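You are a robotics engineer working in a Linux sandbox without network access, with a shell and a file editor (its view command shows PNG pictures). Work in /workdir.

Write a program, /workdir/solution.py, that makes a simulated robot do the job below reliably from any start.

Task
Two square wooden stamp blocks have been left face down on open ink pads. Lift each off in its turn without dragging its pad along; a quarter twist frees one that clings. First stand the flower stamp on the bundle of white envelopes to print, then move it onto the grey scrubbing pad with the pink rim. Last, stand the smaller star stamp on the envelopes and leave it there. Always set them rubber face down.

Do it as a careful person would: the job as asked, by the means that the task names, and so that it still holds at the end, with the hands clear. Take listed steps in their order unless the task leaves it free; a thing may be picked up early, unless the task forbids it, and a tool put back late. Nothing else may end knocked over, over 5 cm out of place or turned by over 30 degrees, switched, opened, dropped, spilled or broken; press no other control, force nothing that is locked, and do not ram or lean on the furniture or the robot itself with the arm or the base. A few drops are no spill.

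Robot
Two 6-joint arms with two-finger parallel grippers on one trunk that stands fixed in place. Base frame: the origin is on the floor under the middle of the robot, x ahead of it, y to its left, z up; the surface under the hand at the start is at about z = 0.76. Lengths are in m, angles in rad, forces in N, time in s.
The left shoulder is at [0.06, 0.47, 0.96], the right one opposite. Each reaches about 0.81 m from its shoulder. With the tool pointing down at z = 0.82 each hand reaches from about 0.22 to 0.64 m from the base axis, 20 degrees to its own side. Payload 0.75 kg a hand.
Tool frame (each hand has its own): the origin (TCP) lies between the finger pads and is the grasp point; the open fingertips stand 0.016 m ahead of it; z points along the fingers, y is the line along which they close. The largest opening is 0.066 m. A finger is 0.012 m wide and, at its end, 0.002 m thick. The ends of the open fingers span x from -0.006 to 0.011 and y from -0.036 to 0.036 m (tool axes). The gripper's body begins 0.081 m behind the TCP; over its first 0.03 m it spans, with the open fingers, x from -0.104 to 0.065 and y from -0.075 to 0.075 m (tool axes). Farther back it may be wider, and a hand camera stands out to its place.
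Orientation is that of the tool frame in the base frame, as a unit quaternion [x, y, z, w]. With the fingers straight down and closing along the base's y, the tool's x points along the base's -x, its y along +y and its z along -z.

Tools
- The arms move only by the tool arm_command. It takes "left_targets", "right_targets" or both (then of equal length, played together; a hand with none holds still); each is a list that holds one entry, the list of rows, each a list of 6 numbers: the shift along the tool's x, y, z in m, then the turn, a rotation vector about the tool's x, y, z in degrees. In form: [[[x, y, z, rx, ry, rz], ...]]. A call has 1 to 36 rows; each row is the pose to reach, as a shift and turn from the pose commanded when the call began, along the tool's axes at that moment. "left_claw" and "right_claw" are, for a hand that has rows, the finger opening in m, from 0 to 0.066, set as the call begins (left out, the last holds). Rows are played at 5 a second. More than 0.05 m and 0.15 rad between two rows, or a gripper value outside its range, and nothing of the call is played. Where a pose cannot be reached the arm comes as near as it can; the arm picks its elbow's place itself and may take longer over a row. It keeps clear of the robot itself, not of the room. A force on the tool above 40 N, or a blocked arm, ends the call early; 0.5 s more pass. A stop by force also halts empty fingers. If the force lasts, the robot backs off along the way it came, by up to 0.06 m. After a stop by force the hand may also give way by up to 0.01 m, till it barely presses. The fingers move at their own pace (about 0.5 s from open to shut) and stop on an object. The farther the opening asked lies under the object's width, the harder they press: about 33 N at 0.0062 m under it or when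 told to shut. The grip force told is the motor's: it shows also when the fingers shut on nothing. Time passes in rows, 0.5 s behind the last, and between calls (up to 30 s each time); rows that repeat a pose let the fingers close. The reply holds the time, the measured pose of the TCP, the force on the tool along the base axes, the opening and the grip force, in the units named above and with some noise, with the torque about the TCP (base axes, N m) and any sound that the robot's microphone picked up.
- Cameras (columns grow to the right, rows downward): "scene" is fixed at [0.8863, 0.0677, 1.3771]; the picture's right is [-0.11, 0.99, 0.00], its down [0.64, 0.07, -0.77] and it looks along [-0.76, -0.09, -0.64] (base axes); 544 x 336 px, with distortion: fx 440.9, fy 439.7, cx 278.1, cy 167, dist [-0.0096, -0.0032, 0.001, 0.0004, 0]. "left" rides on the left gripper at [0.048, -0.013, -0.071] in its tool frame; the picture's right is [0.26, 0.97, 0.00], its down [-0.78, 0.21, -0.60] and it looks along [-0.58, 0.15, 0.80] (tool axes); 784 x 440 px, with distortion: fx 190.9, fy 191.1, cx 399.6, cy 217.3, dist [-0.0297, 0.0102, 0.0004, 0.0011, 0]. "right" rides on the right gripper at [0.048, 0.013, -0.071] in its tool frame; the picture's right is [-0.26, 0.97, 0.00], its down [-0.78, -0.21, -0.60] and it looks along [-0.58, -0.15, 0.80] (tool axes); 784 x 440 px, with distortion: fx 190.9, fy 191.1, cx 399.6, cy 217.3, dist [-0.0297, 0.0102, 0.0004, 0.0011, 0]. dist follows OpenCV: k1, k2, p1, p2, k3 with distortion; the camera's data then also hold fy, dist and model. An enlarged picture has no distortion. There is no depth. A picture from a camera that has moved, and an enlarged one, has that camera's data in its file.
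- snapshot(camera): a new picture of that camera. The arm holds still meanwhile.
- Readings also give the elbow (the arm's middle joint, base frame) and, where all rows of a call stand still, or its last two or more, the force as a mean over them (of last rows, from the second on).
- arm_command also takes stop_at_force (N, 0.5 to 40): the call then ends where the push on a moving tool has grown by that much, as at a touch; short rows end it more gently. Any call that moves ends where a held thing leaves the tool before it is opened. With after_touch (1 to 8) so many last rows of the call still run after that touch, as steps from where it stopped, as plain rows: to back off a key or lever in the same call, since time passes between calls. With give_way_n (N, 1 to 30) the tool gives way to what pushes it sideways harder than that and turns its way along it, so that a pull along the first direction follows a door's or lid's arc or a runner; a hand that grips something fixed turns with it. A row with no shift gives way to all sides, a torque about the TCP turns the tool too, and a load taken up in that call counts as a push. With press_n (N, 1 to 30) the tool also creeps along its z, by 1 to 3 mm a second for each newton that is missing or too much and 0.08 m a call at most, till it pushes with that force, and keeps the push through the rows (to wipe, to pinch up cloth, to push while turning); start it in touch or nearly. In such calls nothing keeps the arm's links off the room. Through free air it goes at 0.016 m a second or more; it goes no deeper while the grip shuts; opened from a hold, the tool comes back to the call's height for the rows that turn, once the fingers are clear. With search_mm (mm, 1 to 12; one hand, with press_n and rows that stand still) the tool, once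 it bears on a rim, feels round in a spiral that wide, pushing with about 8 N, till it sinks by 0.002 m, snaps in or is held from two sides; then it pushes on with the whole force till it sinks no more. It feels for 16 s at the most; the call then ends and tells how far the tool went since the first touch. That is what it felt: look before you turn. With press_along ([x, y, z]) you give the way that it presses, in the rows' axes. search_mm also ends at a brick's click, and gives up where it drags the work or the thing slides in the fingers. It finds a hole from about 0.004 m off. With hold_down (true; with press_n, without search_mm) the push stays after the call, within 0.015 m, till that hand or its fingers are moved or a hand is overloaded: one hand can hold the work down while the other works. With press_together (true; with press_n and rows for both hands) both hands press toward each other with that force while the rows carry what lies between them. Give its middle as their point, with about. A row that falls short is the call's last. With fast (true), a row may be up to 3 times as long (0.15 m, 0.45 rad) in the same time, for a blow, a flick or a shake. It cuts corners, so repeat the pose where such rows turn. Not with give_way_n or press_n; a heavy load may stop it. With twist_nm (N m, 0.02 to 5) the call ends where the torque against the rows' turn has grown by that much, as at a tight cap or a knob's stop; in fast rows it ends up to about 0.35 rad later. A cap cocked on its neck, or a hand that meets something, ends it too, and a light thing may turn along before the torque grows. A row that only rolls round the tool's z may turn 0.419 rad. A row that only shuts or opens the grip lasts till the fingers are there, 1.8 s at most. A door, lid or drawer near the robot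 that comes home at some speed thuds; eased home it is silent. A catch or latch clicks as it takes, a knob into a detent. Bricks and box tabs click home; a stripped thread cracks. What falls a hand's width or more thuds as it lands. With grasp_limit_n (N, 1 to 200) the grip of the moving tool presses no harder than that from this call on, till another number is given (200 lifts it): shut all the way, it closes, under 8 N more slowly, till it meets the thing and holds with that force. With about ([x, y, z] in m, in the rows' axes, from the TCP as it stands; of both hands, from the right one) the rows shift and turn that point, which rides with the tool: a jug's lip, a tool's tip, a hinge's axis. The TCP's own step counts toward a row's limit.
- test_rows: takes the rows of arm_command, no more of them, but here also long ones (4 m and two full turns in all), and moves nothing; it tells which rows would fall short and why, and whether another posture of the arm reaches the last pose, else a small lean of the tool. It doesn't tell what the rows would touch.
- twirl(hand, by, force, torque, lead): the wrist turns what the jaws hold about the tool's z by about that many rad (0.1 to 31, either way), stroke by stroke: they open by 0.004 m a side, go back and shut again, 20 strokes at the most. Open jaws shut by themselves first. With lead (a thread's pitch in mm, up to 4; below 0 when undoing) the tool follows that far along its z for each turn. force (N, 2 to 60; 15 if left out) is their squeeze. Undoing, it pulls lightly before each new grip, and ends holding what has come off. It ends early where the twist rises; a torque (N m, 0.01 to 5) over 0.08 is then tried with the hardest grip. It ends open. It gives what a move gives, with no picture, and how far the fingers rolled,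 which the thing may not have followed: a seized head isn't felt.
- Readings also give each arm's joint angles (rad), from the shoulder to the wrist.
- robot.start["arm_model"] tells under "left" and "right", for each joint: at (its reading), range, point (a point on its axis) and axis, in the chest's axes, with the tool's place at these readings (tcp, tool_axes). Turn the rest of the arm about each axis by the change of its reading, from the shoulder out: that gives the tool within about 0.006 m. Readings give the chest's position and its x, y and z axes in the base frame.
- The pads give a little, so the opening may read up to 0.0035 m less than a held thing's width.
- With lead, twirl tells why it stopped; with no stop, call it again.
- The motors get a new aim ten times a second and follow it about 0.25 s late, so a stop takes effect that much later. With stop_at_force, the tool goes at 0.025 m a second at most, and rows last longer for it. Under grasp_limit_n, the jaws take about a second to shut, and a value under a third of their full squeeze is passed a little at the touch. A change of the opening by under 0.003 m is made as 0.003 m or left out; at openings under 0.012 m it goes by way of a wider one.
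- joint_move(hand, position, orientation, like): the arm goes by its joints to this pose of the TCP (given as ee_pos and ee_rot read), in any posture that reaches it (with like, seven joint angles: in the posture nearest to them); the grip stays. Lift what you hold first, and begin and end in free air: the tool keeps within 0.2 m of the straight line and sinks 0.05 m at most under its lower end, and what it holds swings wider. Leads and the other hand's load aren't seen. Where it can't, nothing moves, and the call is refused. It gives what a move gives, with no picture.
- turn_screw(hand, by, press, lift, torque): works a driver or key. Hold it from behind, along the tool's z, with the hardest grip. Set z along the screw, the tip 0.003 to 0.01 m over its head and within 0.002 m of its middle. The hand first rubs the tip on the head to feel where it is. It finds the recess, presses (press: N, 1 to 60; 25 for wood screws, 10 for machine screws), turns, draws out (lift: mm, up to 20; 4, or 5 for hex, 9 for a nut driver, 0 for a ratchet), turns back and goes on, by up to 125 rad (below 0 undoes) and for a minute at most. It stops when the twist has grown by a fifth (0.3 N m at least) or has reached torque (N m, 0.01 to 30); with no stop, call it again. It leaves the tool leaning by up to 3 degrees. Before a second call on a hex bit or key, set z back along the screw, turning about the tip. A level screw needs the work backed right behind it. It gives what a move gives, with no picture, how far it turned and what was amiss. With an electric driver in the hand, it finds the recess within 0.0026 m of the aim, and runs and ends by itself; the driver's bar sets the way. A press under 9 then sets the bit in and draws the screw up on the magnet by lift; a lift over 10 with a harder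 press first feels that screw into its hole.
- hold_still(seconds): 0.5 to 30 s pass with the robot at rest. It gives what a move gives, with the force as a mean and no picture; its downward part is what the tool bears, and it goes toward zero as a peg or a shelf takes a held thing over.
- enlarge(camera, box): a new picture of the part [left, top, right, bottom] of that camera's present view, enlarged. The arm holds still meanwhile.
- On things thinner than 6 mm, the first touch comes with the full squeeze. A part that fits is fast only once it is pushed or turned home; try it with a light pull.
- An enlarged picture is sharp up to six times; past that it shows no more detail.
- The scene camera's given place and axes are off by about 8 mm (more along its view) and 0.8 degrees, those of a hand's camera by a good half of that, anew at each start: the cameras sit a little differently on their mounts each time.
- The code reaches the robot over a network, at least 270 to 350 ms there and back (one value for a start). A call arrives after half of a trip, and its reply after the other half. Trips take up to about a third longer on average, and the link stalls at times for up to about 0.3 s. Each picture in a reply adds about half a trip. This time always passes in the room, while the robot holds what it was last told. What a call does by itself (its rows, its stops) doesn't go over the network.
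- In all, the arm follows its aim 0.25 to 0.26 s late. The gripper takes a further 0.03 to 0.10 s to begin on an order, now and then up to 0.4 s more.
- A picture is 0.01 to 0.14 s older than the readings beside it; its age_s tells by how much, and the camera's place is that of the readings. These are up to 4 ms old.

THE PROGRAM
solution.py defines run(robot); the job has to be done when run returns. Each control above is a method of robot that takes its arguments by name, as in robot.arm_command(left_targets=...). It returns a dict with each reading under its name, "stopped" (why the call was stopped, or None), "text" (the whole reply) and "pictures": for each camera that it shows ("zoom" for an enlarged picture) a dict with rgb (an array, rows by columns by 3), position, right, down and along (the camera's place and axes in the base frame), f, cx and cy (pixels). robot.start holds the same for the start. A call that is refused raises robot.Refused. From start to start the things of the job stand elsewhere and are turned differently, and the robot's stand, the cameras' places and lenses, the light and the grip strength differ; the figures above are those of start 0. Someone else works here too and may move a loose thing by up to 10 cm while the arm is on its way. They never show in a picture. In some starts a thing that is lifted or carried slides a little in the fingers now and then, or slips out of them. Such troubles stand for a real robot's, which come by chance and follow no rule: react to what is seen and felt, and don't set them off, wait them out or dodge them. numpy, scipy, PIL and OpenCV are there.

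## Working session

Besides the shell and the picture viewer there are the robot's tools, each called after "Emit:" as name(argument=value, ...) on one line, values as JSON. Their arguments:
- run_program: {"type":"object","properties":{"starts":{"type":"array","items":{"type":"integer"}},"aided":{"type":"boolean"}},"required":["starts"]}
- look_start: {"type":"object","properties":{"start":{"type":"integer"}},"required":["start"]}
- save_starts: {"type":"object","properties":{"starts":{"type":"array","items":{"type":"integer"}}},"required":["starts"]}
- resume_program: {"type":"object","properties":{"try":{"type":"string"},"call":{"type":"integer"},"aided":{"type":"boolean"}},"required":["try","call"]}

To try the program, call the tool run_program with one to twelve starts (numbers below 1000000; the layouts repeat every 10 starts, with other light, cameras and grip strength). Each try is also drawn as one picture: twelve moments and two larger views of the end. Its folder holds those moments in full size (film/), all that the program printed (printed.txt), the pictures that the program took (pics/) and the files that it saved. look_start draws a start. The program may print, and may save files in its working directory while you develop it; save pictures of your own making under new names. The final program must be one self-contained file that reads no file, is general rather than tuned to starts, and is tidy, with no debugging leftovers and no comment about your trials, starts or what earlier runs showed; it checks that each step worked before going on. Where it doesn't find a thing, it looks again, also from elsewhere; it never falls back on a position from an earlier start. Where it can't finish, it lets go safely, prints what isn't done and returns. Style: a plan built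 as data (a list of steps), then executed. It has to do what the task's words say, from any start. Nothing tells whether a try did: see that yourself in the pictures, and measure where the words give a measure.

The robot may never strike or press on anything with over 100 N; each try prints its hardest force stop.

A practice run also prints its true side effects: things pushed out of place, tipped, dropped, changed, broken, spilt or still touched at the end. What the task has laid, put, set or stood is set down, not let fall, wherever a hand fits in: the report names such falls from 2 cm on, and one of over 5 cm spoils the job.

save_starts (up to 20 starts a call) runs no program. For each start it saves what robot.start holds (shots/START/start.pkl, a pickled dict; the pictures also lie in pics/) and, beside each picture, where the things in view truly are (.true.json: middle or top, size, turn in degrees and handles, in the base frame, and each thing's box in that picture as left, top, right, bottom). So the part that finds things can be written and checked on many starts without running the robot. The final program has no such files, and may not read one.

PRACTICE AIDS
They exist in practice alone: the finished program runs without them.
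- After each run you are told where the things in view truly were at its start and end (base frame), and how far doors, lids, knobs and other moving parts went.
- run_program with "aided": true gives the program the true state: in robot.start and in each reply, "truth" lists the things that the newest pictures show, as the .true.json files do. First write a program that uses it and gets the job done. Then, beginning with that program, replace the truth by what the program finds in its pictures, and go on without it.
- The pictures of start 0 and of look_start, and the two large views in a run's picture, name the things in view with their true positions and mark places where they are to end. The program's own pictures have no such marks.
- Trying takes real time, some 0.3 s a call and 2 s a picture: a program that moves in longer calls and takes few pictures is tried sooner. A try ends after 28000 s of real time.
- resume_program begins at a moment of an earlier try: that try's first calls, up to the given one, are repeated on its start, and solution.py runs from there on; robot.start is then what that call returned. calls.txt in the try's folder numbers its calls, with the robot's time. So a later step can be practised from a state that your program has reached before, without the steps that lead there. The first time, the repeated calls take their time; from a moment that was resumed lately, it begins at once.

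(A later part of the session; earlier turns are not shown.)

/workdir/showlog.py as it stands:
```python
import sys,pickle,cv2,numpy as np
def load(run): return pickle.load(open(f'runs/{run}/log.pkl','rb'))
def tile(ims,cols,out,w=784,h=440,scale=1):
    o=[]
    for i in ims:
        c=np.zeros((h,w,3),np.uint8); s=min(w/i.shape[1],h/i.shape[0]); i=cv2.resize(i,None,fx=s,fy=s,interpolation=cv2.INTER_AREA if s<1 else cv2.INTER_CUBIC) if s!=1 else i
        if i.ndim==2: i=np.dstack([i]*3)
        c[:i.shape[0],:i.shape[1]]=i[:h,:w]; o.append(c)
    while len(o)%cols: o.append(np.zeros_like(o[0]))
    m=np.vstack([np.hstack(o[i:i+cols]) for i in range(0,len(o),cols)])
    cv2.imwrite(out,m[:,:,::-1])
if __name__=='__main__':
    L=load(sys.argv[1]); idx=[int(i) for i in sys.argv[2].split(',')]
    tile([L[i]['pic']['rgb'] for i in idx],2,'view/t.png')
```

View /workdir/view/t.png

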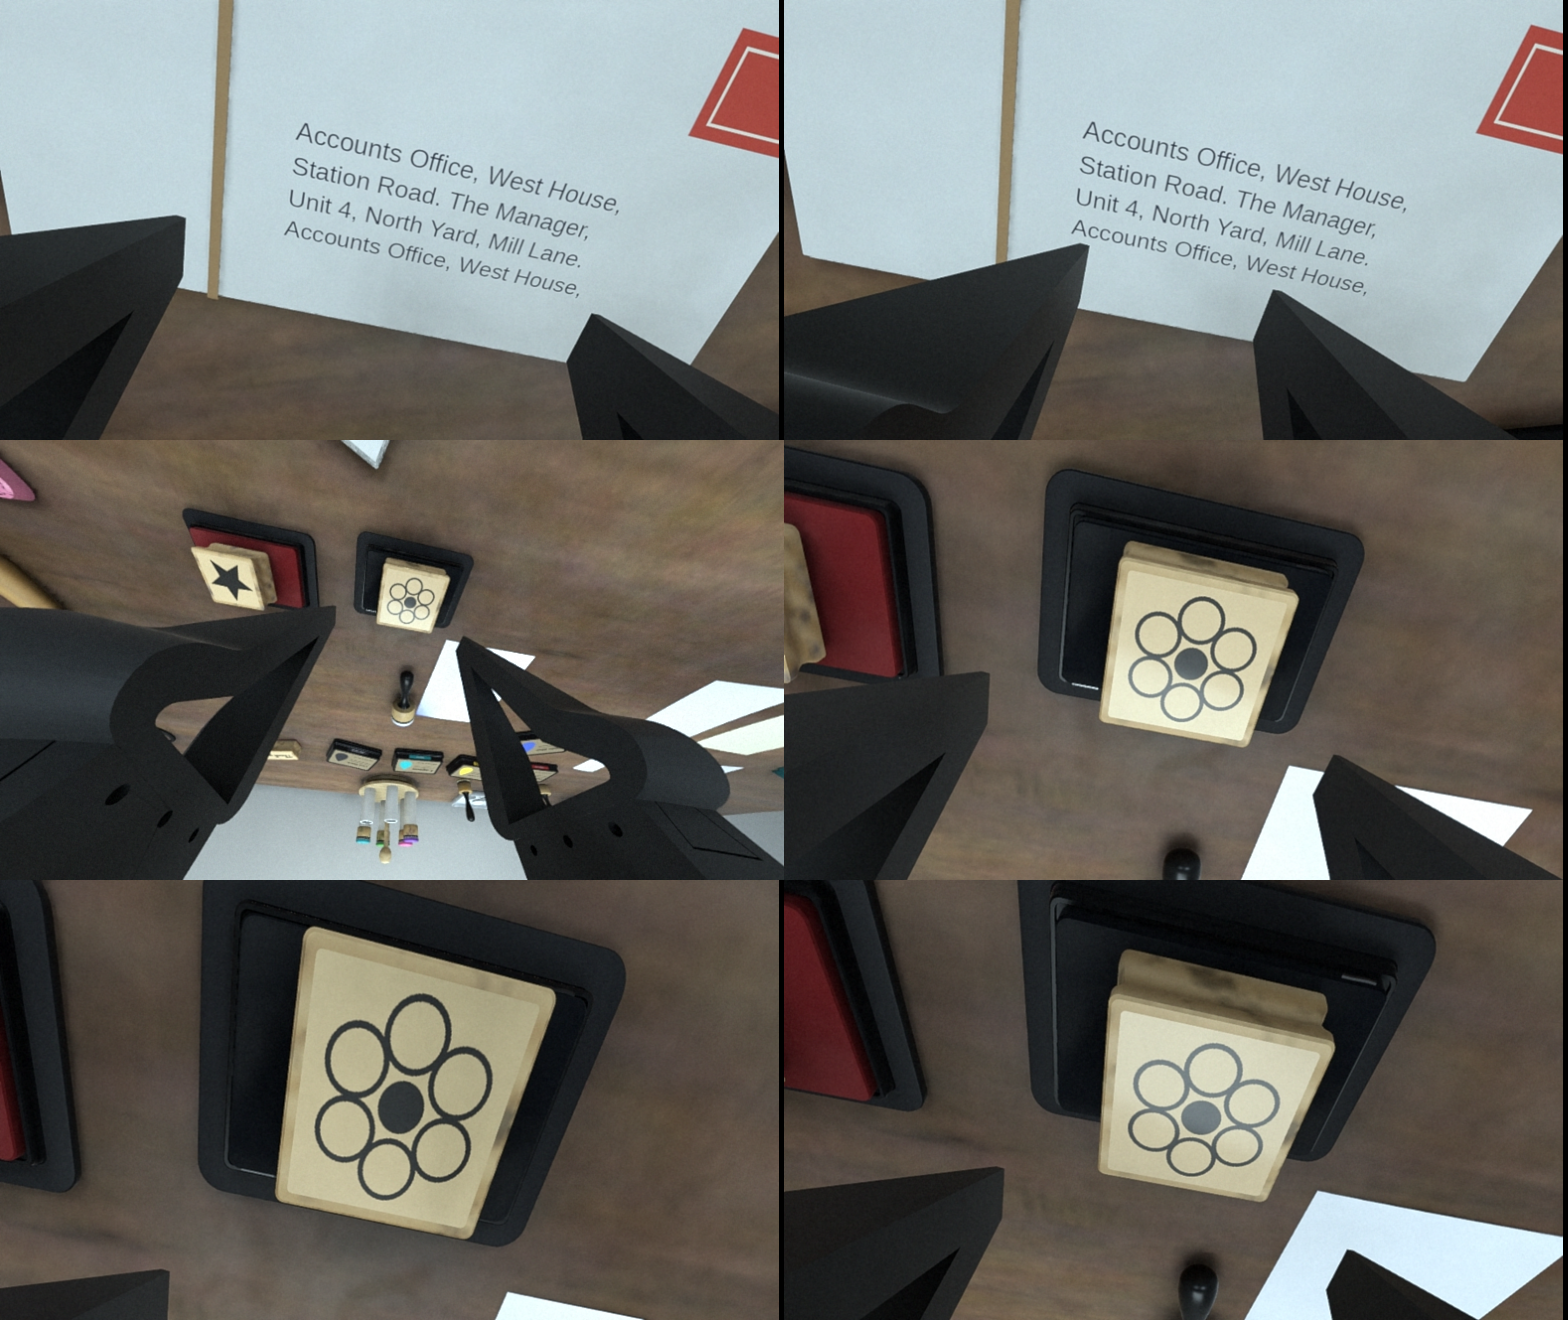

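```bash
cd /workdir; cat > fing0.py <<'E'
from showlog import *
from scipy.spatial.transform import Rotation as Rot
np.set_printoptions(precision=4,suppress=True)
ims=[]
for run in ('003_start0','003_start3'):
    L=load(run)
    for i in (1,3):
        e=L[i]; p=e['pic']; g=cv2.GaussianBlur(p['rgb'],(0,0),1).astype(int)
        m=((g[...,0]<75)&(g[...,0]-g[...,2]<12)).astype(np.uint8)
        m=cv2.morphologyEx(m,cv2.MORPH_OPEN,np.ones((3,3)))
        cs,_=cv2.findContours(m,cv2.RETR_EXTERNAL,cv2.CHAIN_APPROX_NONE)
        im=p['rgb'].copy()
        for c in sorted(cs,key=cv2.contourArea)[-2:]:
            q=cv2.approxPolyDP(c,1.5,True)[:,0]; print(run,i,e['state']['left_width'],q.tolist()); cv2.polylines(im,[q],True,(0,255,0))
        print(p['f'],p['cx'],p['cy'])
        ims.append(im)
tile(ims,2,'view/t.png')
E
python3 fing0.py
```

```text
003_start0 1 0.0661 [[571, 363], [570, 368], [586, 442], [783, 442], [783, 415], [757, 403], [697, 368], [685, 364], [601, 317], [595, 317]]
003_start0 1 0.0661 [[185, 220], [170, 218], [17, 237], [0, 237], [0, 442], [99, 442], [182, 279]]
612.6 391.7 384.8
003_start0 3 0.0301 [[492, 293], [471, 345], [482, 442], [783, 442], [783, 423], [760, 427], [755, 425], [753, 428], [747, 426], [744, 429], [737, 428], [727, 431], [707, 423], [641, 379], [619, 369], [504, 296]]
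003_start0 3 0.0301 [[305, 248], [299, 246], [0, 319], [0, 442], [248, 442], [294, 313]]
612.6 391.7 384.8
003_start3 1 0.0659 [[96, 108], [0, 97], [0, 334], [56, 258], [101, 192], [99, 110]]
003_start3 1 0.0659 [[628, 250], [595, 310], [597, 326], [602, 339], [626, 442], [741, 442], [732, 425], [733, 421], [759, 442], [783, 442], [783, 314], [719, 288], [670, 265], [649, 258], [636, 251]]
612.6 391.7 384.8
003_start3 3 0.0301 [[498, 217], [473, 282], [491, 442], [783, 442], [783, 347], [634, 278], [624, 283], [622, 281], [615, 281], [611, 288], [606, 288], [603, 286], [604, 283], [598, 284], [501, 216]]
003_start3 3 0.0301 [[0, 139], [0, 442], [150, 442], [248, 227], [257, 152], [251, 152], [188, 170], [180, 162], [176, 164], [173, 160], [160, 160], [159, 153], [153, 150], [149, 152], [142, 145]]
612.6 391.7 384.8
```

View /workdir/view/t.png

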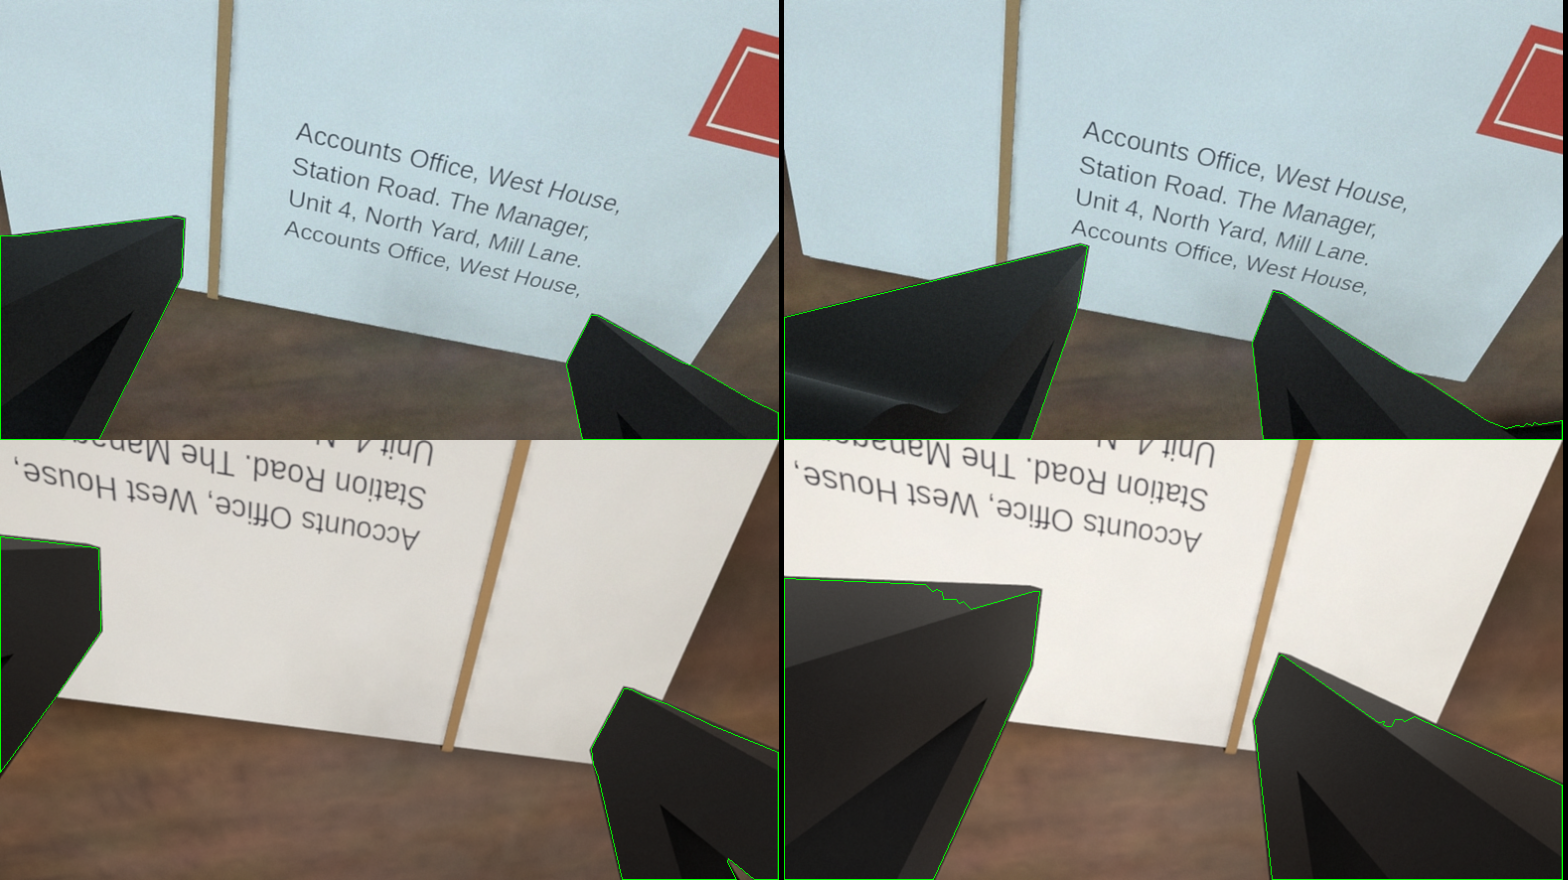

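```bash
cd /workdir; cat > fing1.py <<'E'
import numpy as np
from scipy.optimize import least_squares
np.set_printoptions(precision=4,suppress=True)
al=np.array([-0.5765,0.1528,0.8027]); ri=np.array([0.256,0.9667,0.0]); ri-=al*(ri@al)/(al@al); al/=np.linalg.norm(al); ri/=np.linalg.norm(ri); dn=np.cross(al,ri)
Rc=np.c_[ri,dn,al]; c0=np.array([0.048,-0.0127,-0.0705])
f,cx,cy=612.6,391.7,384.8
# start, width, side, C(inner top), D(inner bottom), lower edge point, upper edge point
obs=[(0,.0661,-1,(186,220),(183,279),(100,442),(17,236)),(0,.0661,1,(595,316),(570,365),(585,442),(697,368)),
(0,.0301,-1,(306,248),(295,311),(249,442),(0,318)),(0,.0301,1,(492,292),(470,345),(481,442),(641,379)),
(1,.0659,-1,(100,109),(102,192),(0,335),(0,96)),(1,.0659,1,(627,249),(594,310),(625,442),(783,313)),
(1,.0301,-1,(258,151),(249,227),(151,442),(0,138)),(1,.0301,1,(497,215),(472,282),(490,442),(783,346))]
def pr(P,c):
    d=(P-c)@Rc; return np.array([cx+f*d[0]/d[2],cy+f*d[1]/d[2]])
def ld(p,a,b):
    t=(b-a)/np.linalg.norm(b-a); v=np.array(p)-a; return v[0]*t[1]-v[1]*t[0]
def res(x):
    a,g,sx,sy,sy2=x[6:]; r=[]
    for s,w,k,C,D,E,A in obs:
        c=c0+x[3*s:3*s+3]; y=k*(w/2+g)
        r+=list(pr(np.array([a,y,.016]),c)-C)+list(pr(np.array([-a,y,.016]),c)-D)
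        r.append(ld(E,pr(np.array([-a,y,.016]),c),pr(np.array([-a-sx*.03,y+k*sy2*.03,-.014]),c)))
        r.append(ld(A,pr(np.array([a,y+k*.002,.016]),c),pr(np.array([a+sx*.03,y+k*(.002+sy*.03),-.014]),c)))
    return np.array(r)
o=least_squares(res,[0]*6+[.006,0,.2,.3,0],x_scale=0.01); print(o.x, res(o.x).round(1)); print(o.x[:3]@Rc,o.x[3:6]@Rc)
E
python3 fing1.py
cat > rect0.py <<'E'
from showlog import *
L=load('003_start0')
def quad(p,seed):
    g=p['rgb'].astype(int); return g
im=L[7]['pic']['rgb']; cv2.imwrite('view/a.png',cv2.resize(np.hstack([L[7]['pic']['rgb'][:440,220:620],L[15]['pic']['rgb'][:440,150:650]])[:,:,::-1],None,fx=1.8,fy=1.8,interpolation=cv2.INTER_CUBIC))
E
python3 rect0.py
```

```text
[-0.0013  0.0001 -0.0022 -0.0181  0.0075  0.0105  0.0051  0.0004  0.206
  0.4086  0.0363] [ 0.7 -1.3 -0.3 -0.7  1.3  2.4 -0.4  1.7 -1.2  1.2 -1.9  4.3 -0.8 -0.5
 -0.7 -7.3 -3.7 -0.4  1.   1.   2.2 -0.8 -0.9  5.   2.5  1.5  1.8  2.5
  3.5 -0.1 -2.1 -0.8 -3.3  3.1 -3.8 -0.4 -1.1  0.2 -2.2  2.4 -2.6  3.4
  0.9 -0.3 -0.5  2.1  1.3 -1.3]
[-0.0003  0.0024 -0.001 ] [0.0026 0.0093 0.02  ]
```

View /workdir/view/a.png

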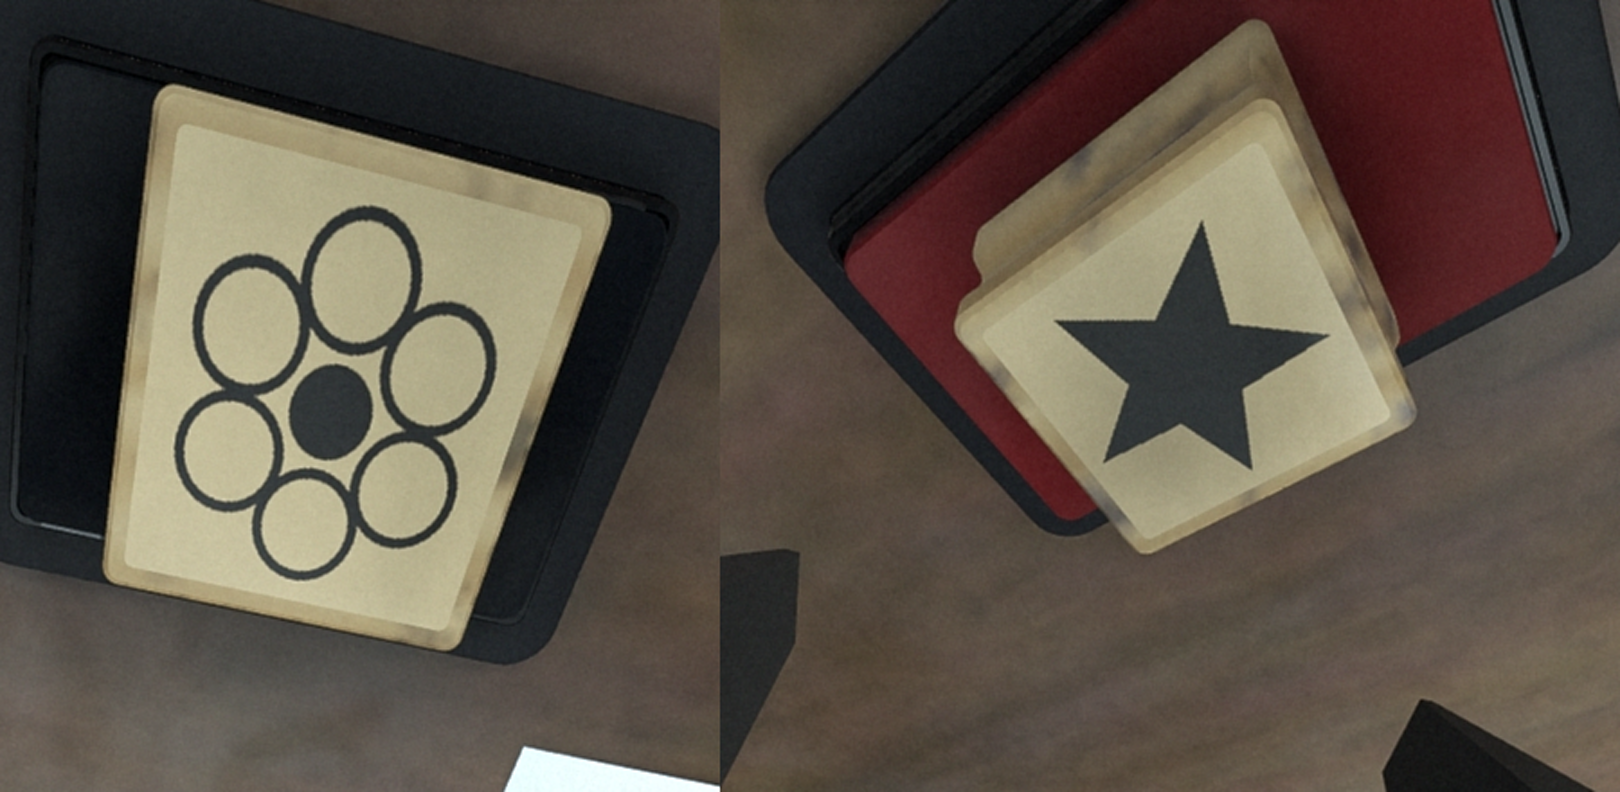

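```bash
cd /workdir; cat > rect1.py <<'E'
import cv2,numpy as np
im=cv2.imread('view/a.png')
outs=[]
for lab,blk,S in (([(178,123),(582,227),(457,631),(124,569)],[(157,80),(616,198),(460,655),(101,587)],46),([(1262,140),(1393,416),(1147,540),(981,325)],[(1272,92),(1420,422),(1143,557),(950,322)],38)):
    H=cv2.getPerspectiveTransform(np.float32(lab),np.float32([(100,100),(700,100),(700,700),(100,700)]))
    r=cv2.warpPerspective(im,H,(800,800),flags=cv2.INTER_CUBIC); outs.append(r)
    print(cv2.perspectiveTransform(np.float32([blk]),H).round())
    g=cv2.cvtColor(r,cv2.COLOR_BGR2GRAY)[110:690,110:690]; t=(np.percentile(g,3)+np.median(g))/2
    cs,hi=cv2.findContours((g<t).astype(np.uint8),cv2.RETR_CCOMP,cv2.CHAIN_APPROX_NONE)
    for c in cs:
        a=cv2.contourArea(c)
        if a>1500:
            M=cv2.moments(c); x,y=M['m10']/M['m00']-290,M['m01']/M['m00']-290
            print(round(x,1),round(y,1),'d',round(np.hypot(x,y),1),'r',round(np.sqrt(a/np.pi),1),'maxr',np.hypot(*(c[:,0]-290).T).max().round(1))
            if S==38:
                q=cv2.approxPolyDP(c,5,True)[:,0]-290; print(np.c_[np.hypot(*q.T),np.degrees(np.arctan2(q[:,1],q[:,0]))].round(1).tolist())
cv2.imwrite('view/b.png',cv2.resize(np.hstack(outs),None,fx=.5,fy=.5))
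E
python3 rect1.py
```

```text
[[[ 65.  61.]
  [736.  58.]
  [719. 741.]
  [ 65. 737.]]]
-8.0 4.7 d 9.3 r 66.4 maxr 76.4
-6.1 0.6 d 6.1 r 237.9 maxr 269.0
-12.1 176.6 d 177.0 r 73.9 maxr 251.5
138.1 94.2 d 167.1 r 74.6 maxr 241.3
-157.0 90.2 d 181.1 r 73.9 maxr 255.4
-8.1 4.7 d 9.4 r 94.3 maxr 130.1
144.0 -82.4 d 165.9 r 75.7 maxr 242.9
-154.8 -84.7 d 176.4 r 74.9 maxr 251.3
-4.1 -170.9 d 170.9 r 75.9 maxr 248.2
[[[ 46.  55.]
  [743.  57.]
  [737. 734.]
  [ 64. 746.]]]
-14.8 9.2 d 17.4 r 176.1 maxr 290.6
[[265.1, -74.9], [117.2, -116.3], [284.4, -147.9], [133.6, 174.4], [290.6, 143.0], [135.8, 110.7], [279.3, 74.4], [116.7, 46.0], [257.1, 1.8], [102.6, -37.9]]
```

View /workdir/view/b.png

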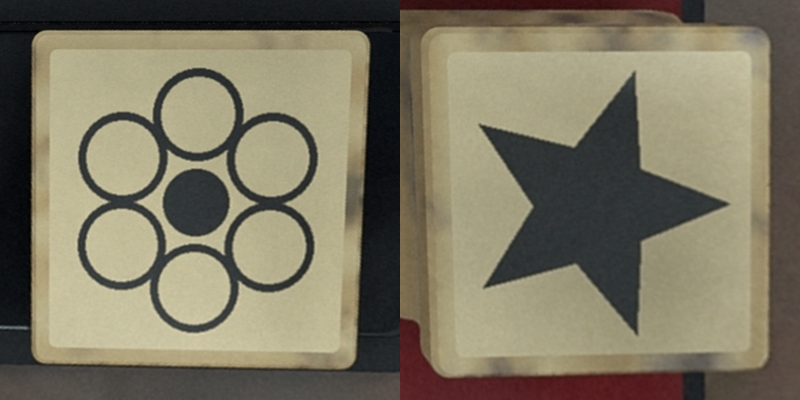

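```bash
cd /workdir; cat > vis0.py <<'E'
import numpy as np, cv2
from scipy.optimize import least_squares, minimize
from scipy.spatial.transform import Rotation as Rot
def rotz(deg): return Rot.from_euler('z', deg, degrees=True).as_matrix()
class View:
    def __init__(s, pic, mount=np.zeros(3)):
        s.rgb = pic['rgb'].astype(np.float32)
        s.grey = s.rgb[..., :2].mean(2)
        u, _, vt = np.linalg.svd(np.c_[pic['right'], pic['down'], pic['along']]); s.R = u @ vt
        s.pos = np.asarray(pic['position'], float) + s.R @ mount
        s.f = np.array([pic['f'], pic.get('fy', pic['f'])]); s.c = np.array([pic['cx'], pic['cy']])
        s.dist = np.asarray(pic.get('dist', np.zeros(5)), float)
    def project(s, P):
        d = (np.asarray(P) - s.pos) @ s.R
        z = d[..., 2]
        x, y = d[..., 0]/np.maximum(z, 1e-6), d[..., 1]/np.maximum(z, 1e-6)
        k1, k2, p1, p2, k3 = s.dist
        r2 = np.minimum(x*x + y*y, 9.0); k = 1 + r2*(k1 + r2*(k2 + r2*k3))
        uv = np.stack([x*k + 2*p1*x*y + p2*(r2 + 2*x*x), y*k + p1*(r2 + 2*y*y) + 2*p2*x*y], -1)*s.f + s.c
        return np.where((z > 0.01)[..., None], np.clip(uv, -1e4, 1e4), -1e4)
    def sample(s, P, img=None):
        uv = s.project(P).astype(np.float32)
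        return cv2.remap(s.rgb if img is None else img, uv[..., 0], uv[..., 1], cv2.INTER_LINEAR)
def motif(kind, half, n, scale=1.0):
    t = ((np.arange(4*n) + .5)/(4*n)*2 - 1)*half/scale; x, y = np.meshgrid(t, t)
    if kind == 'flower':
        ink = np.hypot(x, y) < .0045
        for a in np.radians(np.arange(0, 360, 60)):
            ink |= abs(np.hypot(x - .0118*np.cos(a), y - .0118*np.sin(a)) - .0056) < .0005
    else:
        a = abs((np.arctan2(y, x) + np.pi/5) % (2*np.pi/5) - np.pi/5); r = np.hypot(x, y)
        ro, ri = .0155, .0066
        ink = (r*np.cos(a) - ro)*ri*np.sin(np.pi/5) + r*np.sin(a)*(ro - ri*np.cos(np.pi/5)) < 0
    return cv2.resize(1 - ink.astype(np.float32), (n, n), interpolation=cv2.INTER_AREA)
HALF = {'flower': .0195, 'star': .016}
def norm(a):
    a = a - a.mean(); return a/(np.linalg.norm(a) + 1e-9)
def fit(v, kind, p, R, scale=1.0, n=64):
    h = HALF[kind]; T = motif(kind, h, n, scale)
    t = ((np.arange(n) + .5)/n*2 - 1)*h; G = np.stack(np.meshgrid(t, t) + (np.zeros((n, n)),), -1)
    inside = np.hypot(G[..., 0], G[..., 1]) < h
    for blur, wt in ((2.5, .3), (1.0, .03)):
        Tb = norm(cv2.GaussianBlur(T, (0, 0), blur)[inside])
        def res(x):
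            Rr = Rot.from_rotvec(x[3:]).as_matrix() @ R
            I = cv2.GaussianBlur(v.sample(p + x[:3] + G @ Rr.T, v.grey), (0, 0), blur)
            return np.r_[norm(I[inside]) - Tb, wt*Rr[:2, 2]]
        x = np.zeros(6); steps = np.array([1e-4]*3 + [6e-3]*3)
        for it in range(15):
            r = res(x); J = np.stack([(res(x + e) - res(x - e))/2 for e in np.diag(steps)], 1)
            H = J.T @ J; d = -np.linalg.solve(H + 1e-6*np.eye(6), J.T @ r); x = x + d*steps
            if abs(d).max() < .1: break
        p = p + x[:3]; R = Rot.from_rotvec(x[3:]).as_matrix() @ R
    return p, R, 1 - (res(np.zeros(6))[:-2]**2).sum()/2
def search(v, kind, c, z, span=.05, res=.001):
    t = np.arange(-span, span, res); G = np.stack(np.meshgrid(t + c[0], t + c[1]) + (np.full((len(t),)*2, z),), -1)
    I = cv2.GaussianBlur(v.sample(G, v.grey), (0, 0), .8); best = (-1,)
    for sc in (.85, .92, 1, 1.08, 1.17):
        n = int(round(HALF[kind]*sc/res))*2
        big = cv2.GaussianBlur(motif(kind, HALF[kind]*2, 2*n), (0, 0), .8)
        for a in range(0, 72 if kind == 'star' else 60, 12):
            M = cv2.getRotationMatrix2D((n - .5, n - .5), -a, 1); M[:, 2] -= n/2
            m = cv2.matchTemplate(I, cv2.warpAffine(big, M, (n, n)), cv2.TM_CCOEFF_NORMED)
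            _, mx, _, (i, j) = cv2.minMaxLoc(m)
            if mx > best[0]: best = (mx, np.array([c[0] - span + (i + n/2 - .5)*res, c[1] - span + (j + n/2 - .5)*res, z]), a, sc)
    mx, p, a, sc = best
    return mx, v.pos + (p - v.pos)/sc, rotz(a)
E
cat > t1.py <<'E'
from vis0 import *; from showlog import *
np.set_printoptions(precision=1,suppress=True)
for run,mount in (('003_start0',[-0.0003,0.0024,-0.001]),('003_start3',[0.0026,0.0093,0.02])):
    L=load(run)
    for i,e in enumerate(L):
        if e['cam']!='left' or e['tag'][:2] not in('fl','st'): continue
        v=View(e['pic'],np.array(mount)); out=[]
        for kind in ('flower','star'):
            if e['tag'].endswith('z') and kind[:2]!=e['tag'][:2]: continue
            c=np.array(e['truth'][kind+' stamp']['centre'])+[0,0,.012]
            mx,p,R=search(v,kind,c,.799); p,R,q=fit(v,kind,p,R)
            if q<.8: continue
            yaw=np.degrees(np.arctan2(R[1,0],R[0,0])); per=60 if kind=='flower' else 36; yaw=(yaw+per/2)%per-per/2
            Rt=rotz(np.degrees(np.arctan2(R[1,0],R[0,0]))-yaw); E=Rt@R.T
            tcp=np.array(e['state']['left_ee_pos']); true_tcp=c+E@(tcp-p)
            print(run[4:],i,e['tag'],kind,round(mx,2),round(q,3),'seen-true',(p-c)*1e3,'rot err',np.degrees(Rot.from_matrix(E).as_rotvec()),'tcp true-read',(true_tcp-tcp)*1e3); out.append(p)
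        if len(out)==2: print('      dist',np.linalg.norm(out[0]-out[1])/np.hypot(.01,.13))
E
time python3 t1.py
```

```text
start0 4 fl flower 0.84 0.913 seen-true [-0.4  3.8  2.7] rot err [-0.2 -3.1 -3.7] tcp true-read [-3.5 -3.4 -2.8]
start0 4 fl star 0.96 0.995 seen-true [ 9.1  2.3 -3.3] rot err [-0.4 -2.4 -3.8] tcp true-read [-3.7 -0.7  1.7]
      dist 1.0206704118702963
start0 5 flz flower 0.84 0.926 seen-true [-0.5  4.   3.4] rot err [-0.4 -3.8 -3.9] tcp true-read [-4.1 -3.4 -3.5]
start0 6 fl flower 0.89 0.977 seen-true [0.7 1.2 3.7] rot err [-0.4 -3.2 -3.8] tcp true-read [-3.4 -3.4 -1.6]
start0 7 flz flower 0.87 0.977 seen-true [0.7 1.4 3.8] rot err [-1.3 -3.1 -3.8] tcp true-read [-3.4 -2.8 -1.7]
start0 8 fl flower 0.78 0.918 seen-true [2.6 6.1 1. ] rot err [ 0.2 -1.4 -4.2] tcp true-read [-4.  -6.1 -1.1]
start0 8 fl star 0.95 0.995 seen-true [13.5  5.1 -2. ] rot err [-0.  -1.8 -4.3] tcp true-read [-5.5 -3.7  1.4]
      dist 1.0174018605395256
start0 9 flz flower 0.78 0.933 seen-true [2.6 6.3 1.2] rot err [ 0.3 -1.5 -4.2] tcp true-read [-4.2 -6.4 -1.3]
start0 10 fl flower 0.92 0.985 seen-true [-5.4  0.   3.1] rot err [-0.3 -3.9 -2.6] tcp true-read [-0.1  0.3 -3. ]
start0 10 fl star 0.95 0.964 seen-true [ 0.5 -7.7 -4.1] rot err [-0.  -3.9 -2.6] tcp true-read [-0.2  8.2  3.3]
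      dist 1.0646584451348604
start0 11 flz flower 0.89 0.993 seen-true [-5.3  0.   3.4] rot err [-0.3 -3.9 -2.7] tcp true-read [-0.3  0.4 -3.4]
start0 12 fl flower 0.54 0.952 seen-true [-2.9  0.1  4.7] rot err [ 3.5  6.9 -3.1] tcp true-read [  6.4  -5.6 -12.9]
start0 13 flz flower 0.54 0.947 seen-true [-2.8  0.3  4.1] rot err [ 2.3  4.4 -3.3] tcp true-read [ 4.2 -4.9 -9.3]
start0 14 st star 0.96 0.992 seen-true [-0.   3.  -2.1] rot err [ 0.3 -2.8 -3.4] tcp true-read [-2.9 -3.6  2.4]
start0 15 stz star 0.96 0.994 seen-true [-0.   3.2 -1.7] rot err [ 0.3 -2.7 -3.4] tcp true-read [-2.8 -3.8  2. ]
start3 4 fl flower 0.92 0.972 seen-true [  0.4 -14.6   2.4] rot err [ 3.1  1.1 -2. ] tcp true-read [ 1.  11.5 -1.9]
start3 5 flz flower 0.94 0.985 seen-true [  0.5 -14.5   2.6] rot err [ 3.1  1.5 -2.1] tcp true-read [ 1.4 11.3 -2.1]
start3 8 fl flower 0.61 0.856 seen-true [ -3.2 -15.9   5.5] rot err [ 4.4  2.2 -0.7] tcp true-read [ 4.8 13.2 -4.1]
start3 10 fl flower 0.94 0.978 seen-true [  1.2 -10.7   5.5] rot err [ 1.1  1.8 -2.7] tcp true-read [ 1.9  9.1 -5.3]
start3 10 fl star 0.96 0.953 seen-true [  7.4 -19.2   3.1] rot err [ 1.6  2.3 -3. ] tcp true-read [ 3.7 17.5  1.5]
      dist 1.0700317158335155
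start3 11 flz flower 0.92 0.99 seen-true [  1.5 -10.7   5.6] rot err [ 1.3  1.9 -2.8] tcp true-read [ 1.6  8.9 -5.3]
start3 15 stz star 0.74 0.844 seen-true [ 12.  -59.8 -23. ] rot err [12.1  2.5 -1.8] tcp true-read [-3.1 37.6 52.5]
real	0m5.552s
user	0m5.389s
sys	0m0.165s
```

```bash
cd /workdir; cat > t2.py <<'E'
from vis0 import *; from showlog import *
np.set_printoptions(precision=2,suppress=True)
ims=[]
for run,mount,idx in (('003_start0',[-0.0003,0.0024,-0.001],[(5,'flower'),(7,'flower'),(11,'flower'),(15,'star')]),('003_start3',[0.0026,0.0093,0.02],[(5,'flower'),(11,'flower')]),('003_start0',[-0.0003,0.0024,-0.001],[(4,'star'),(8,'star')])):
    L=load(run)
    for i,kind in idx:
        e=L[i]; v=View(e['pic'],np.array(mount))
        c=np.array(e['truth'][kind+' stamp']['centre'])+[0,0,.012]
        mx,p,R=search(v,kind,c,.799); p,R,q=fit(v,kind,p,R); p,R,q2=fit(v,kind,p,R); print(q,q2)
        n=384; h=.03; t=((np.arange(n)+.5)/n*2-1)*h; G=np.stack(np.meshgrid(t,t)+(np.zeros((n,n)),),-1)
        im=v.sample(p+G@R.T).astype(np.uint8).copy(); T=motif(kind,h,n)
        cs,_=cv2.findContours((T<.5).astype(np.uint8),cv2.RETR_LIST,cv2.CHAIN_APPROX_NONE); cv2.drawContours(im,cs,-1,(255,0,0))
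        s=(.023 if kind=='flower' else .019)/h*n/2; cv2.rectangle(im,(int(n/2-s),)*2,(int(n/2+s),)*2,(0,255,0))
        ims.append(im)
tile(ims,4,'view/t.png',384,384)
E
python3 t2.py
```

```text
0.9261587291739837 0.9260374520044428
0.9767875651111424 0.9768090787620755
0.9931916720272972 0.9931640578334424
0.9943742582253919 0.994379657283608
0.9849698495839088 0.9849341031673216
0.9900893299862782 0.9900886229829846
0.9954181358730776 0.9954055848606813
0.9950779202630566 0.995045960095501
```

View /workdir/view/t.png

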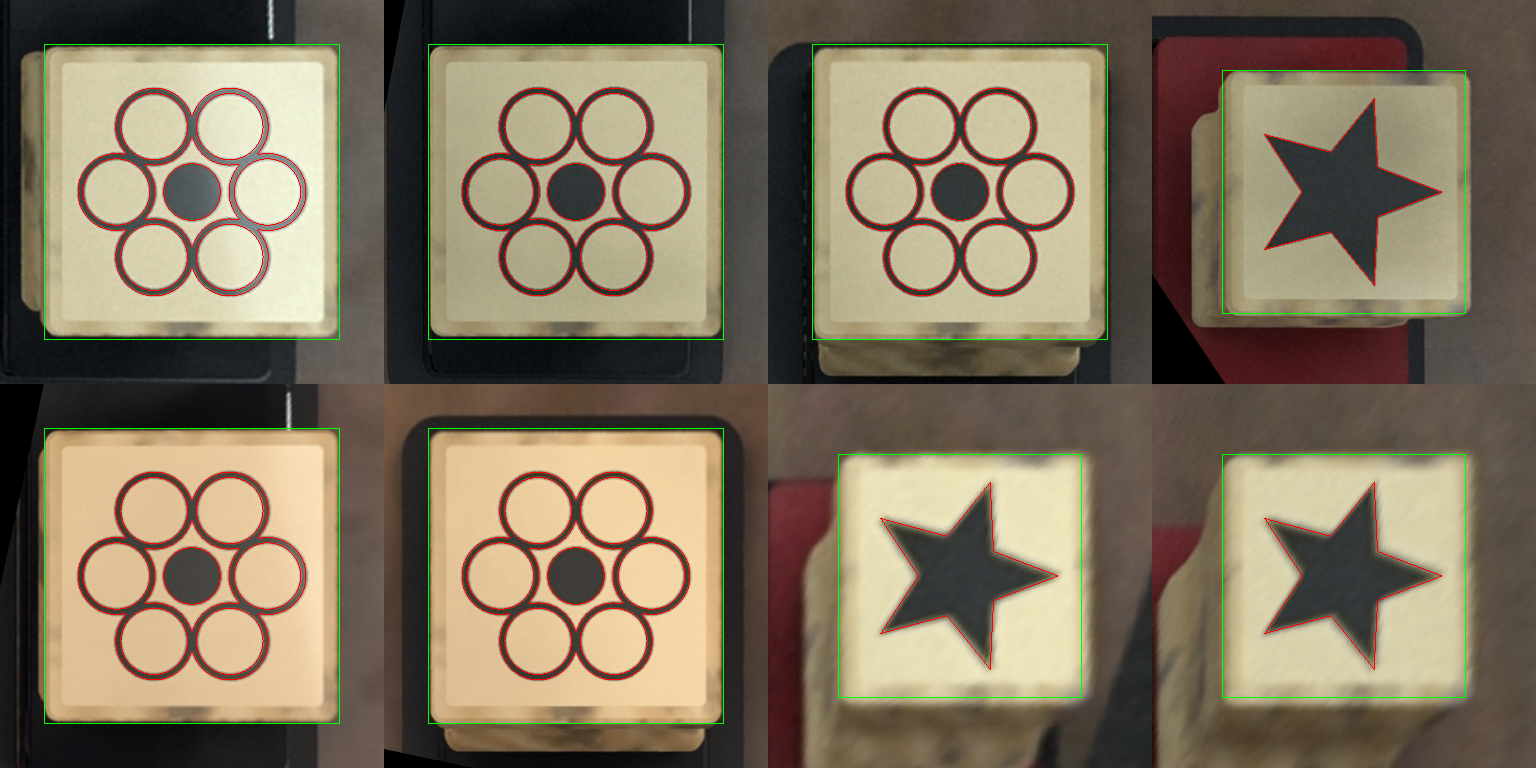

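```bash
cd /workdir; cat > fing2.py <<'E'
exec(open('fing1.py').read().split('def res')[0])
def res(x):
    a,g,sx,sy,sx2,th=x[6:]; r=[]
    for s,w,k,C,D,E,A in obs:
        c=c0+x[3*s:3*s+3]; y=k*(w/2+g)
        r+=list(pr(np.array([a,y,.016]),c)-C)+list(pr(np.array([-a,y,.016]),c)-D)
        r.append(ld(E,pr(np.array([-a,y,.016]),c),pr(np.array([-a-sx2*.03,y,-.014]),c)))
        r.append(ld(A,pr(np.array([a,y+k*th,.016]),c),pr(np.array([a+sx*.03,y+k*(th+sy*.03),-.014]),c)))
    return np.array(r)
o=least_squares(res,[0]*6+[.006,0,.2,.3,.2,.002],x_scale=0.01); print(o.x, res(o.x).round(1)); print(o.x[:3]@Rc,o.x[3:6]@Rc)
E
python3 fing2.py
```

```text
[-0.0007  0.0001 -0.0033 -0.0177  0.0075  0.0093  0.0051  0.0009  0.1929
  0.3945  0.1544  0.0034] [-0.8 -1.3 -1.7 -0.9 -2.2  3.6 -0.8  1.9 -1.6  1.3 -1.5  4.  -3.7 -0.9
 -3.3 -7.8 -7.6  0.   1.9  1.6  3.1 -0.5 -0.1  4.8  2.   0.9  1.3  1.5
  3.5  1.3 -2.8 -1.3 -3.7  2.3 -4.5  0.2 -3.8 -1.  -4.7  0.9 -7.9  2.9
  2.2 -0.3  0.9  1.6  2.5  1.3]
[-0.0001  0.0025 -0.0022] [0.0027 0.0097 0.0188]
```

```bash
cd /workdir; cat > fing3.py <<'E'
from vis0 import *; from showlog import *
import pickle
from scipy.ndimage import map_coordinates
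def finger_outline(width, shape=(.0051,.0004,.2,.4,.2,.002,0.0)):
    a,g,sx,sy,sx2,th,x0=shape
    pts, tan = [], []
    for k in (-1, 1):
        y = width/2 + g; L = .02
        c = np.array([[x0+a+sx*L, y+th+sy*L, .016-L], [x0+a, y+th, .016], [x0+a, y, .016], [x0-a, y, .016], [x0-a-sx2*L, y, .016-L]])*[1, k, 1]
        for i, n in ((0, 12), (2, 12), (3, 12)):
            s = np.linspace(.1, .9, n)[:, None]
            pts.append(c[i] + s*(c[i+1]-c[i])); tan.append(np.tile(-k*(c[i+1]-c[i]), (n, 1)))
    return np.vstack(pts), np.vstack(tan)
def calib(pic, p, R, width, shape=None):
    v = View(pic); P, T = finger_outline(width) if shape is None else finger_outline(width, shape)
    P = p + P @ R.T; T = T @ R.T
    t = v.project(P + .01*T) - v.project(P); n = np.c_[t[:, 1], -t[:, 0]]/np.linalg.norm(t, axis=1)[:, None]
    px = v.f[0]/100
    def score(offs, img, d):
        uv = v.project(P - (offs @ v.R.T)[:, None])
        get = lambda q: cv2.remap(img, q[..., 0].astype(np.float32), q[..., 1].astype(np.float32), cv2.INTER_LINEAR, borderMode=cv2.BORDER_REPLICATE)
        return np.clip(get(uv + d*n) - get(uv - d*n), -.7, .7).mean(1)
    log = np.log(v.rgb[..., 0] + 15)
    best = np.zeros(3)
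    for span, step, d in (((.016, .016, .036), .0015, 1.5), ((.003,)*3, .0004, .6), ((.0008,)*3, .0001, .3)):
        offs = best + np.stack(np.meshgrid(*[np.arange(-s, s + 1e-9, step) for s in span]), -1).reshape(-1, 3)
        s = score(offs, cv2.GaussianBlur(log, (0, 0), .6*d*px), d*px); best = offs[s.argmax()]
    return best, score(best[None], log, px)[0], v.project(P - v.R @ best), n
if __name__=='__main__':
    np.set_printoptions(precision=1,suppress=True)
    O={'left':[],'right':[]}; ims=[]
    for s in range(20):
        d=pickle.load(open(f'shots/{s}/start.pkl','rb')); line=[s]
        for h in O:
            b,q,uv,n=calib(d['pictures'][h],np.array(d[h+'_ee_pos']),Rot.from_quat(d[h+'_ee_rot']).as_matrix(),d[h+'_width']); O[h].append(b); line+=[b*1e3,round(float(q),2)]
            im=cv2.resize(d['pictures'][h]['rgb'][100:260,260:540],None,fx=1.4,fy=1.4)
            for u in uv: im[int(np.clip((u[1]-100+.5)*1.4,0,223)),int(np.clip((u[0]-260+.5)*1.4,0,391))]=(0,255,0)
            ims.append(im)
        print(*line)
    for h in O: print(h,np.mean(O[h],0)*1e3,np.std(O[h],0)*1e3)
    tile(ims[:16],4,'view/t.png',392,224)
    for run in ('003_start0','003_start3'):
        for e in load(run)[:6]:
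            st=e['state']; b,q,uv,n=calib(e['pic'],np.array(st['left_ee_pos']),Rot.from_quat(st['left_ee_rot']).as_matrix(),st['left_width']); print(run,e['tag'],b*1e3,q)
E
time python3 fing3.py
```

```text
0 [ -5.7   5.1 -18. ] 0.53 [-1.8  3.8 -5.7] 0.47
1 [-15.1  12.4 -22.6] 0.52 [4.1 3.4 0.8] 0.59
2 [ -3.4   9.6 -32.4] 0.5 [-1.4  0.3 -7.6] 0.45
3 [ 2.1 11.7 21.1] 0.64 [ 1.1 10.1 -6.5] 0.51
4 [-1.1  3.5  3. ] 0.64 [0.4 0.7 3.5] 0.59
5 [1.6 4.6 9.2] 0.63 [-0.4  5.9  0.9] 0.53
6 [ -6.9   2.  -16.7] 0.52 [ 0.2  2.5 -3.7] 0.61
7 [-1.   2.8  0.3] 0.64 [ 0.4  0.1 -3.6] 0.52
8 [-2.1  4.  -0.1] 0.5 [ 0.1  2.1 -2.3] 0.61
9 [-5.1  3.8  2.7] 0.67 [-0.7  4.3  6.8] 0.45
10 [-5.  -2.3 -7.2] 0.55 [-3.9  0.1  3.9] 0.55
11 [-0.4  2.  -9.2] 0.62 [-1.6  3.7 -2. ] 0.52
12 [-12.8   6.6 -33.9] 0.43 [-0.2 -0.4 11.8] 0.58
13 [-17.2  12.1 -39.8] 0.53 [-3.9  0.2 -0.5] 0.65
14 [ 1.4 -0.4  1.4] 0.6 [  4.2   0.6 -12.6] 0.39
15 [-0.7  5.5 14.8] 0.62 [1.1 7.8 3.5] 0.62
16 [ 3.1  0.6 -0.8] 0.55 [-2.4 -1.8 -7.3] 0.53
17 [ 3.2  1.6 14.4] 0.65 [-1.8  0.2  2. ] 0.51
18 [-1.4  3.6 -2.8] 0.66 [2.2 4.8 1.1] 0.66
19 [ 1.6  3.1 -1.3] 0.67 [ 4.1 -1.5  5.2] 0.58
left [-3.2  4.6 -5.9] [ 5.7  4.  16.3]
right [-0.   2.3 -0.6] [2.3 3.1 5.6]
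003_start0 env [ 0.7  2.8 -0.4] 0.6926718
003_start0 tips [ 0.8  2.8 -0.8] 0.6958369
003_start0 env30 [-0.   2.1  0.7] 0.6656259
003_start0 tips30 [-0.2  2.5 -0.7] 0.6661402
003_start0 fl [-0.1  2.8  0. ] 0.58924377
003_start0 flz [-0.2  2.9 -0.4] 0.5868436
003_start3 env [ 2.3 11.8 21.3] 0.6778401
003_start3 tips [ 2.  12.1 20.7] 0.6546392
003_start3 env30 [ 1.8 11.8 20.8] 0.68011
003_start3 tips30 [ 1.5 12.3 19.9] 0.68772995
003_start3 fl [-3.5 14.2  3.9] 0.43224868
003_start3 flz [ 2.2 11.5 20.9] 0.5791125
real	0m12.719s
user	0m10.938s
sys	0m2.346s
```

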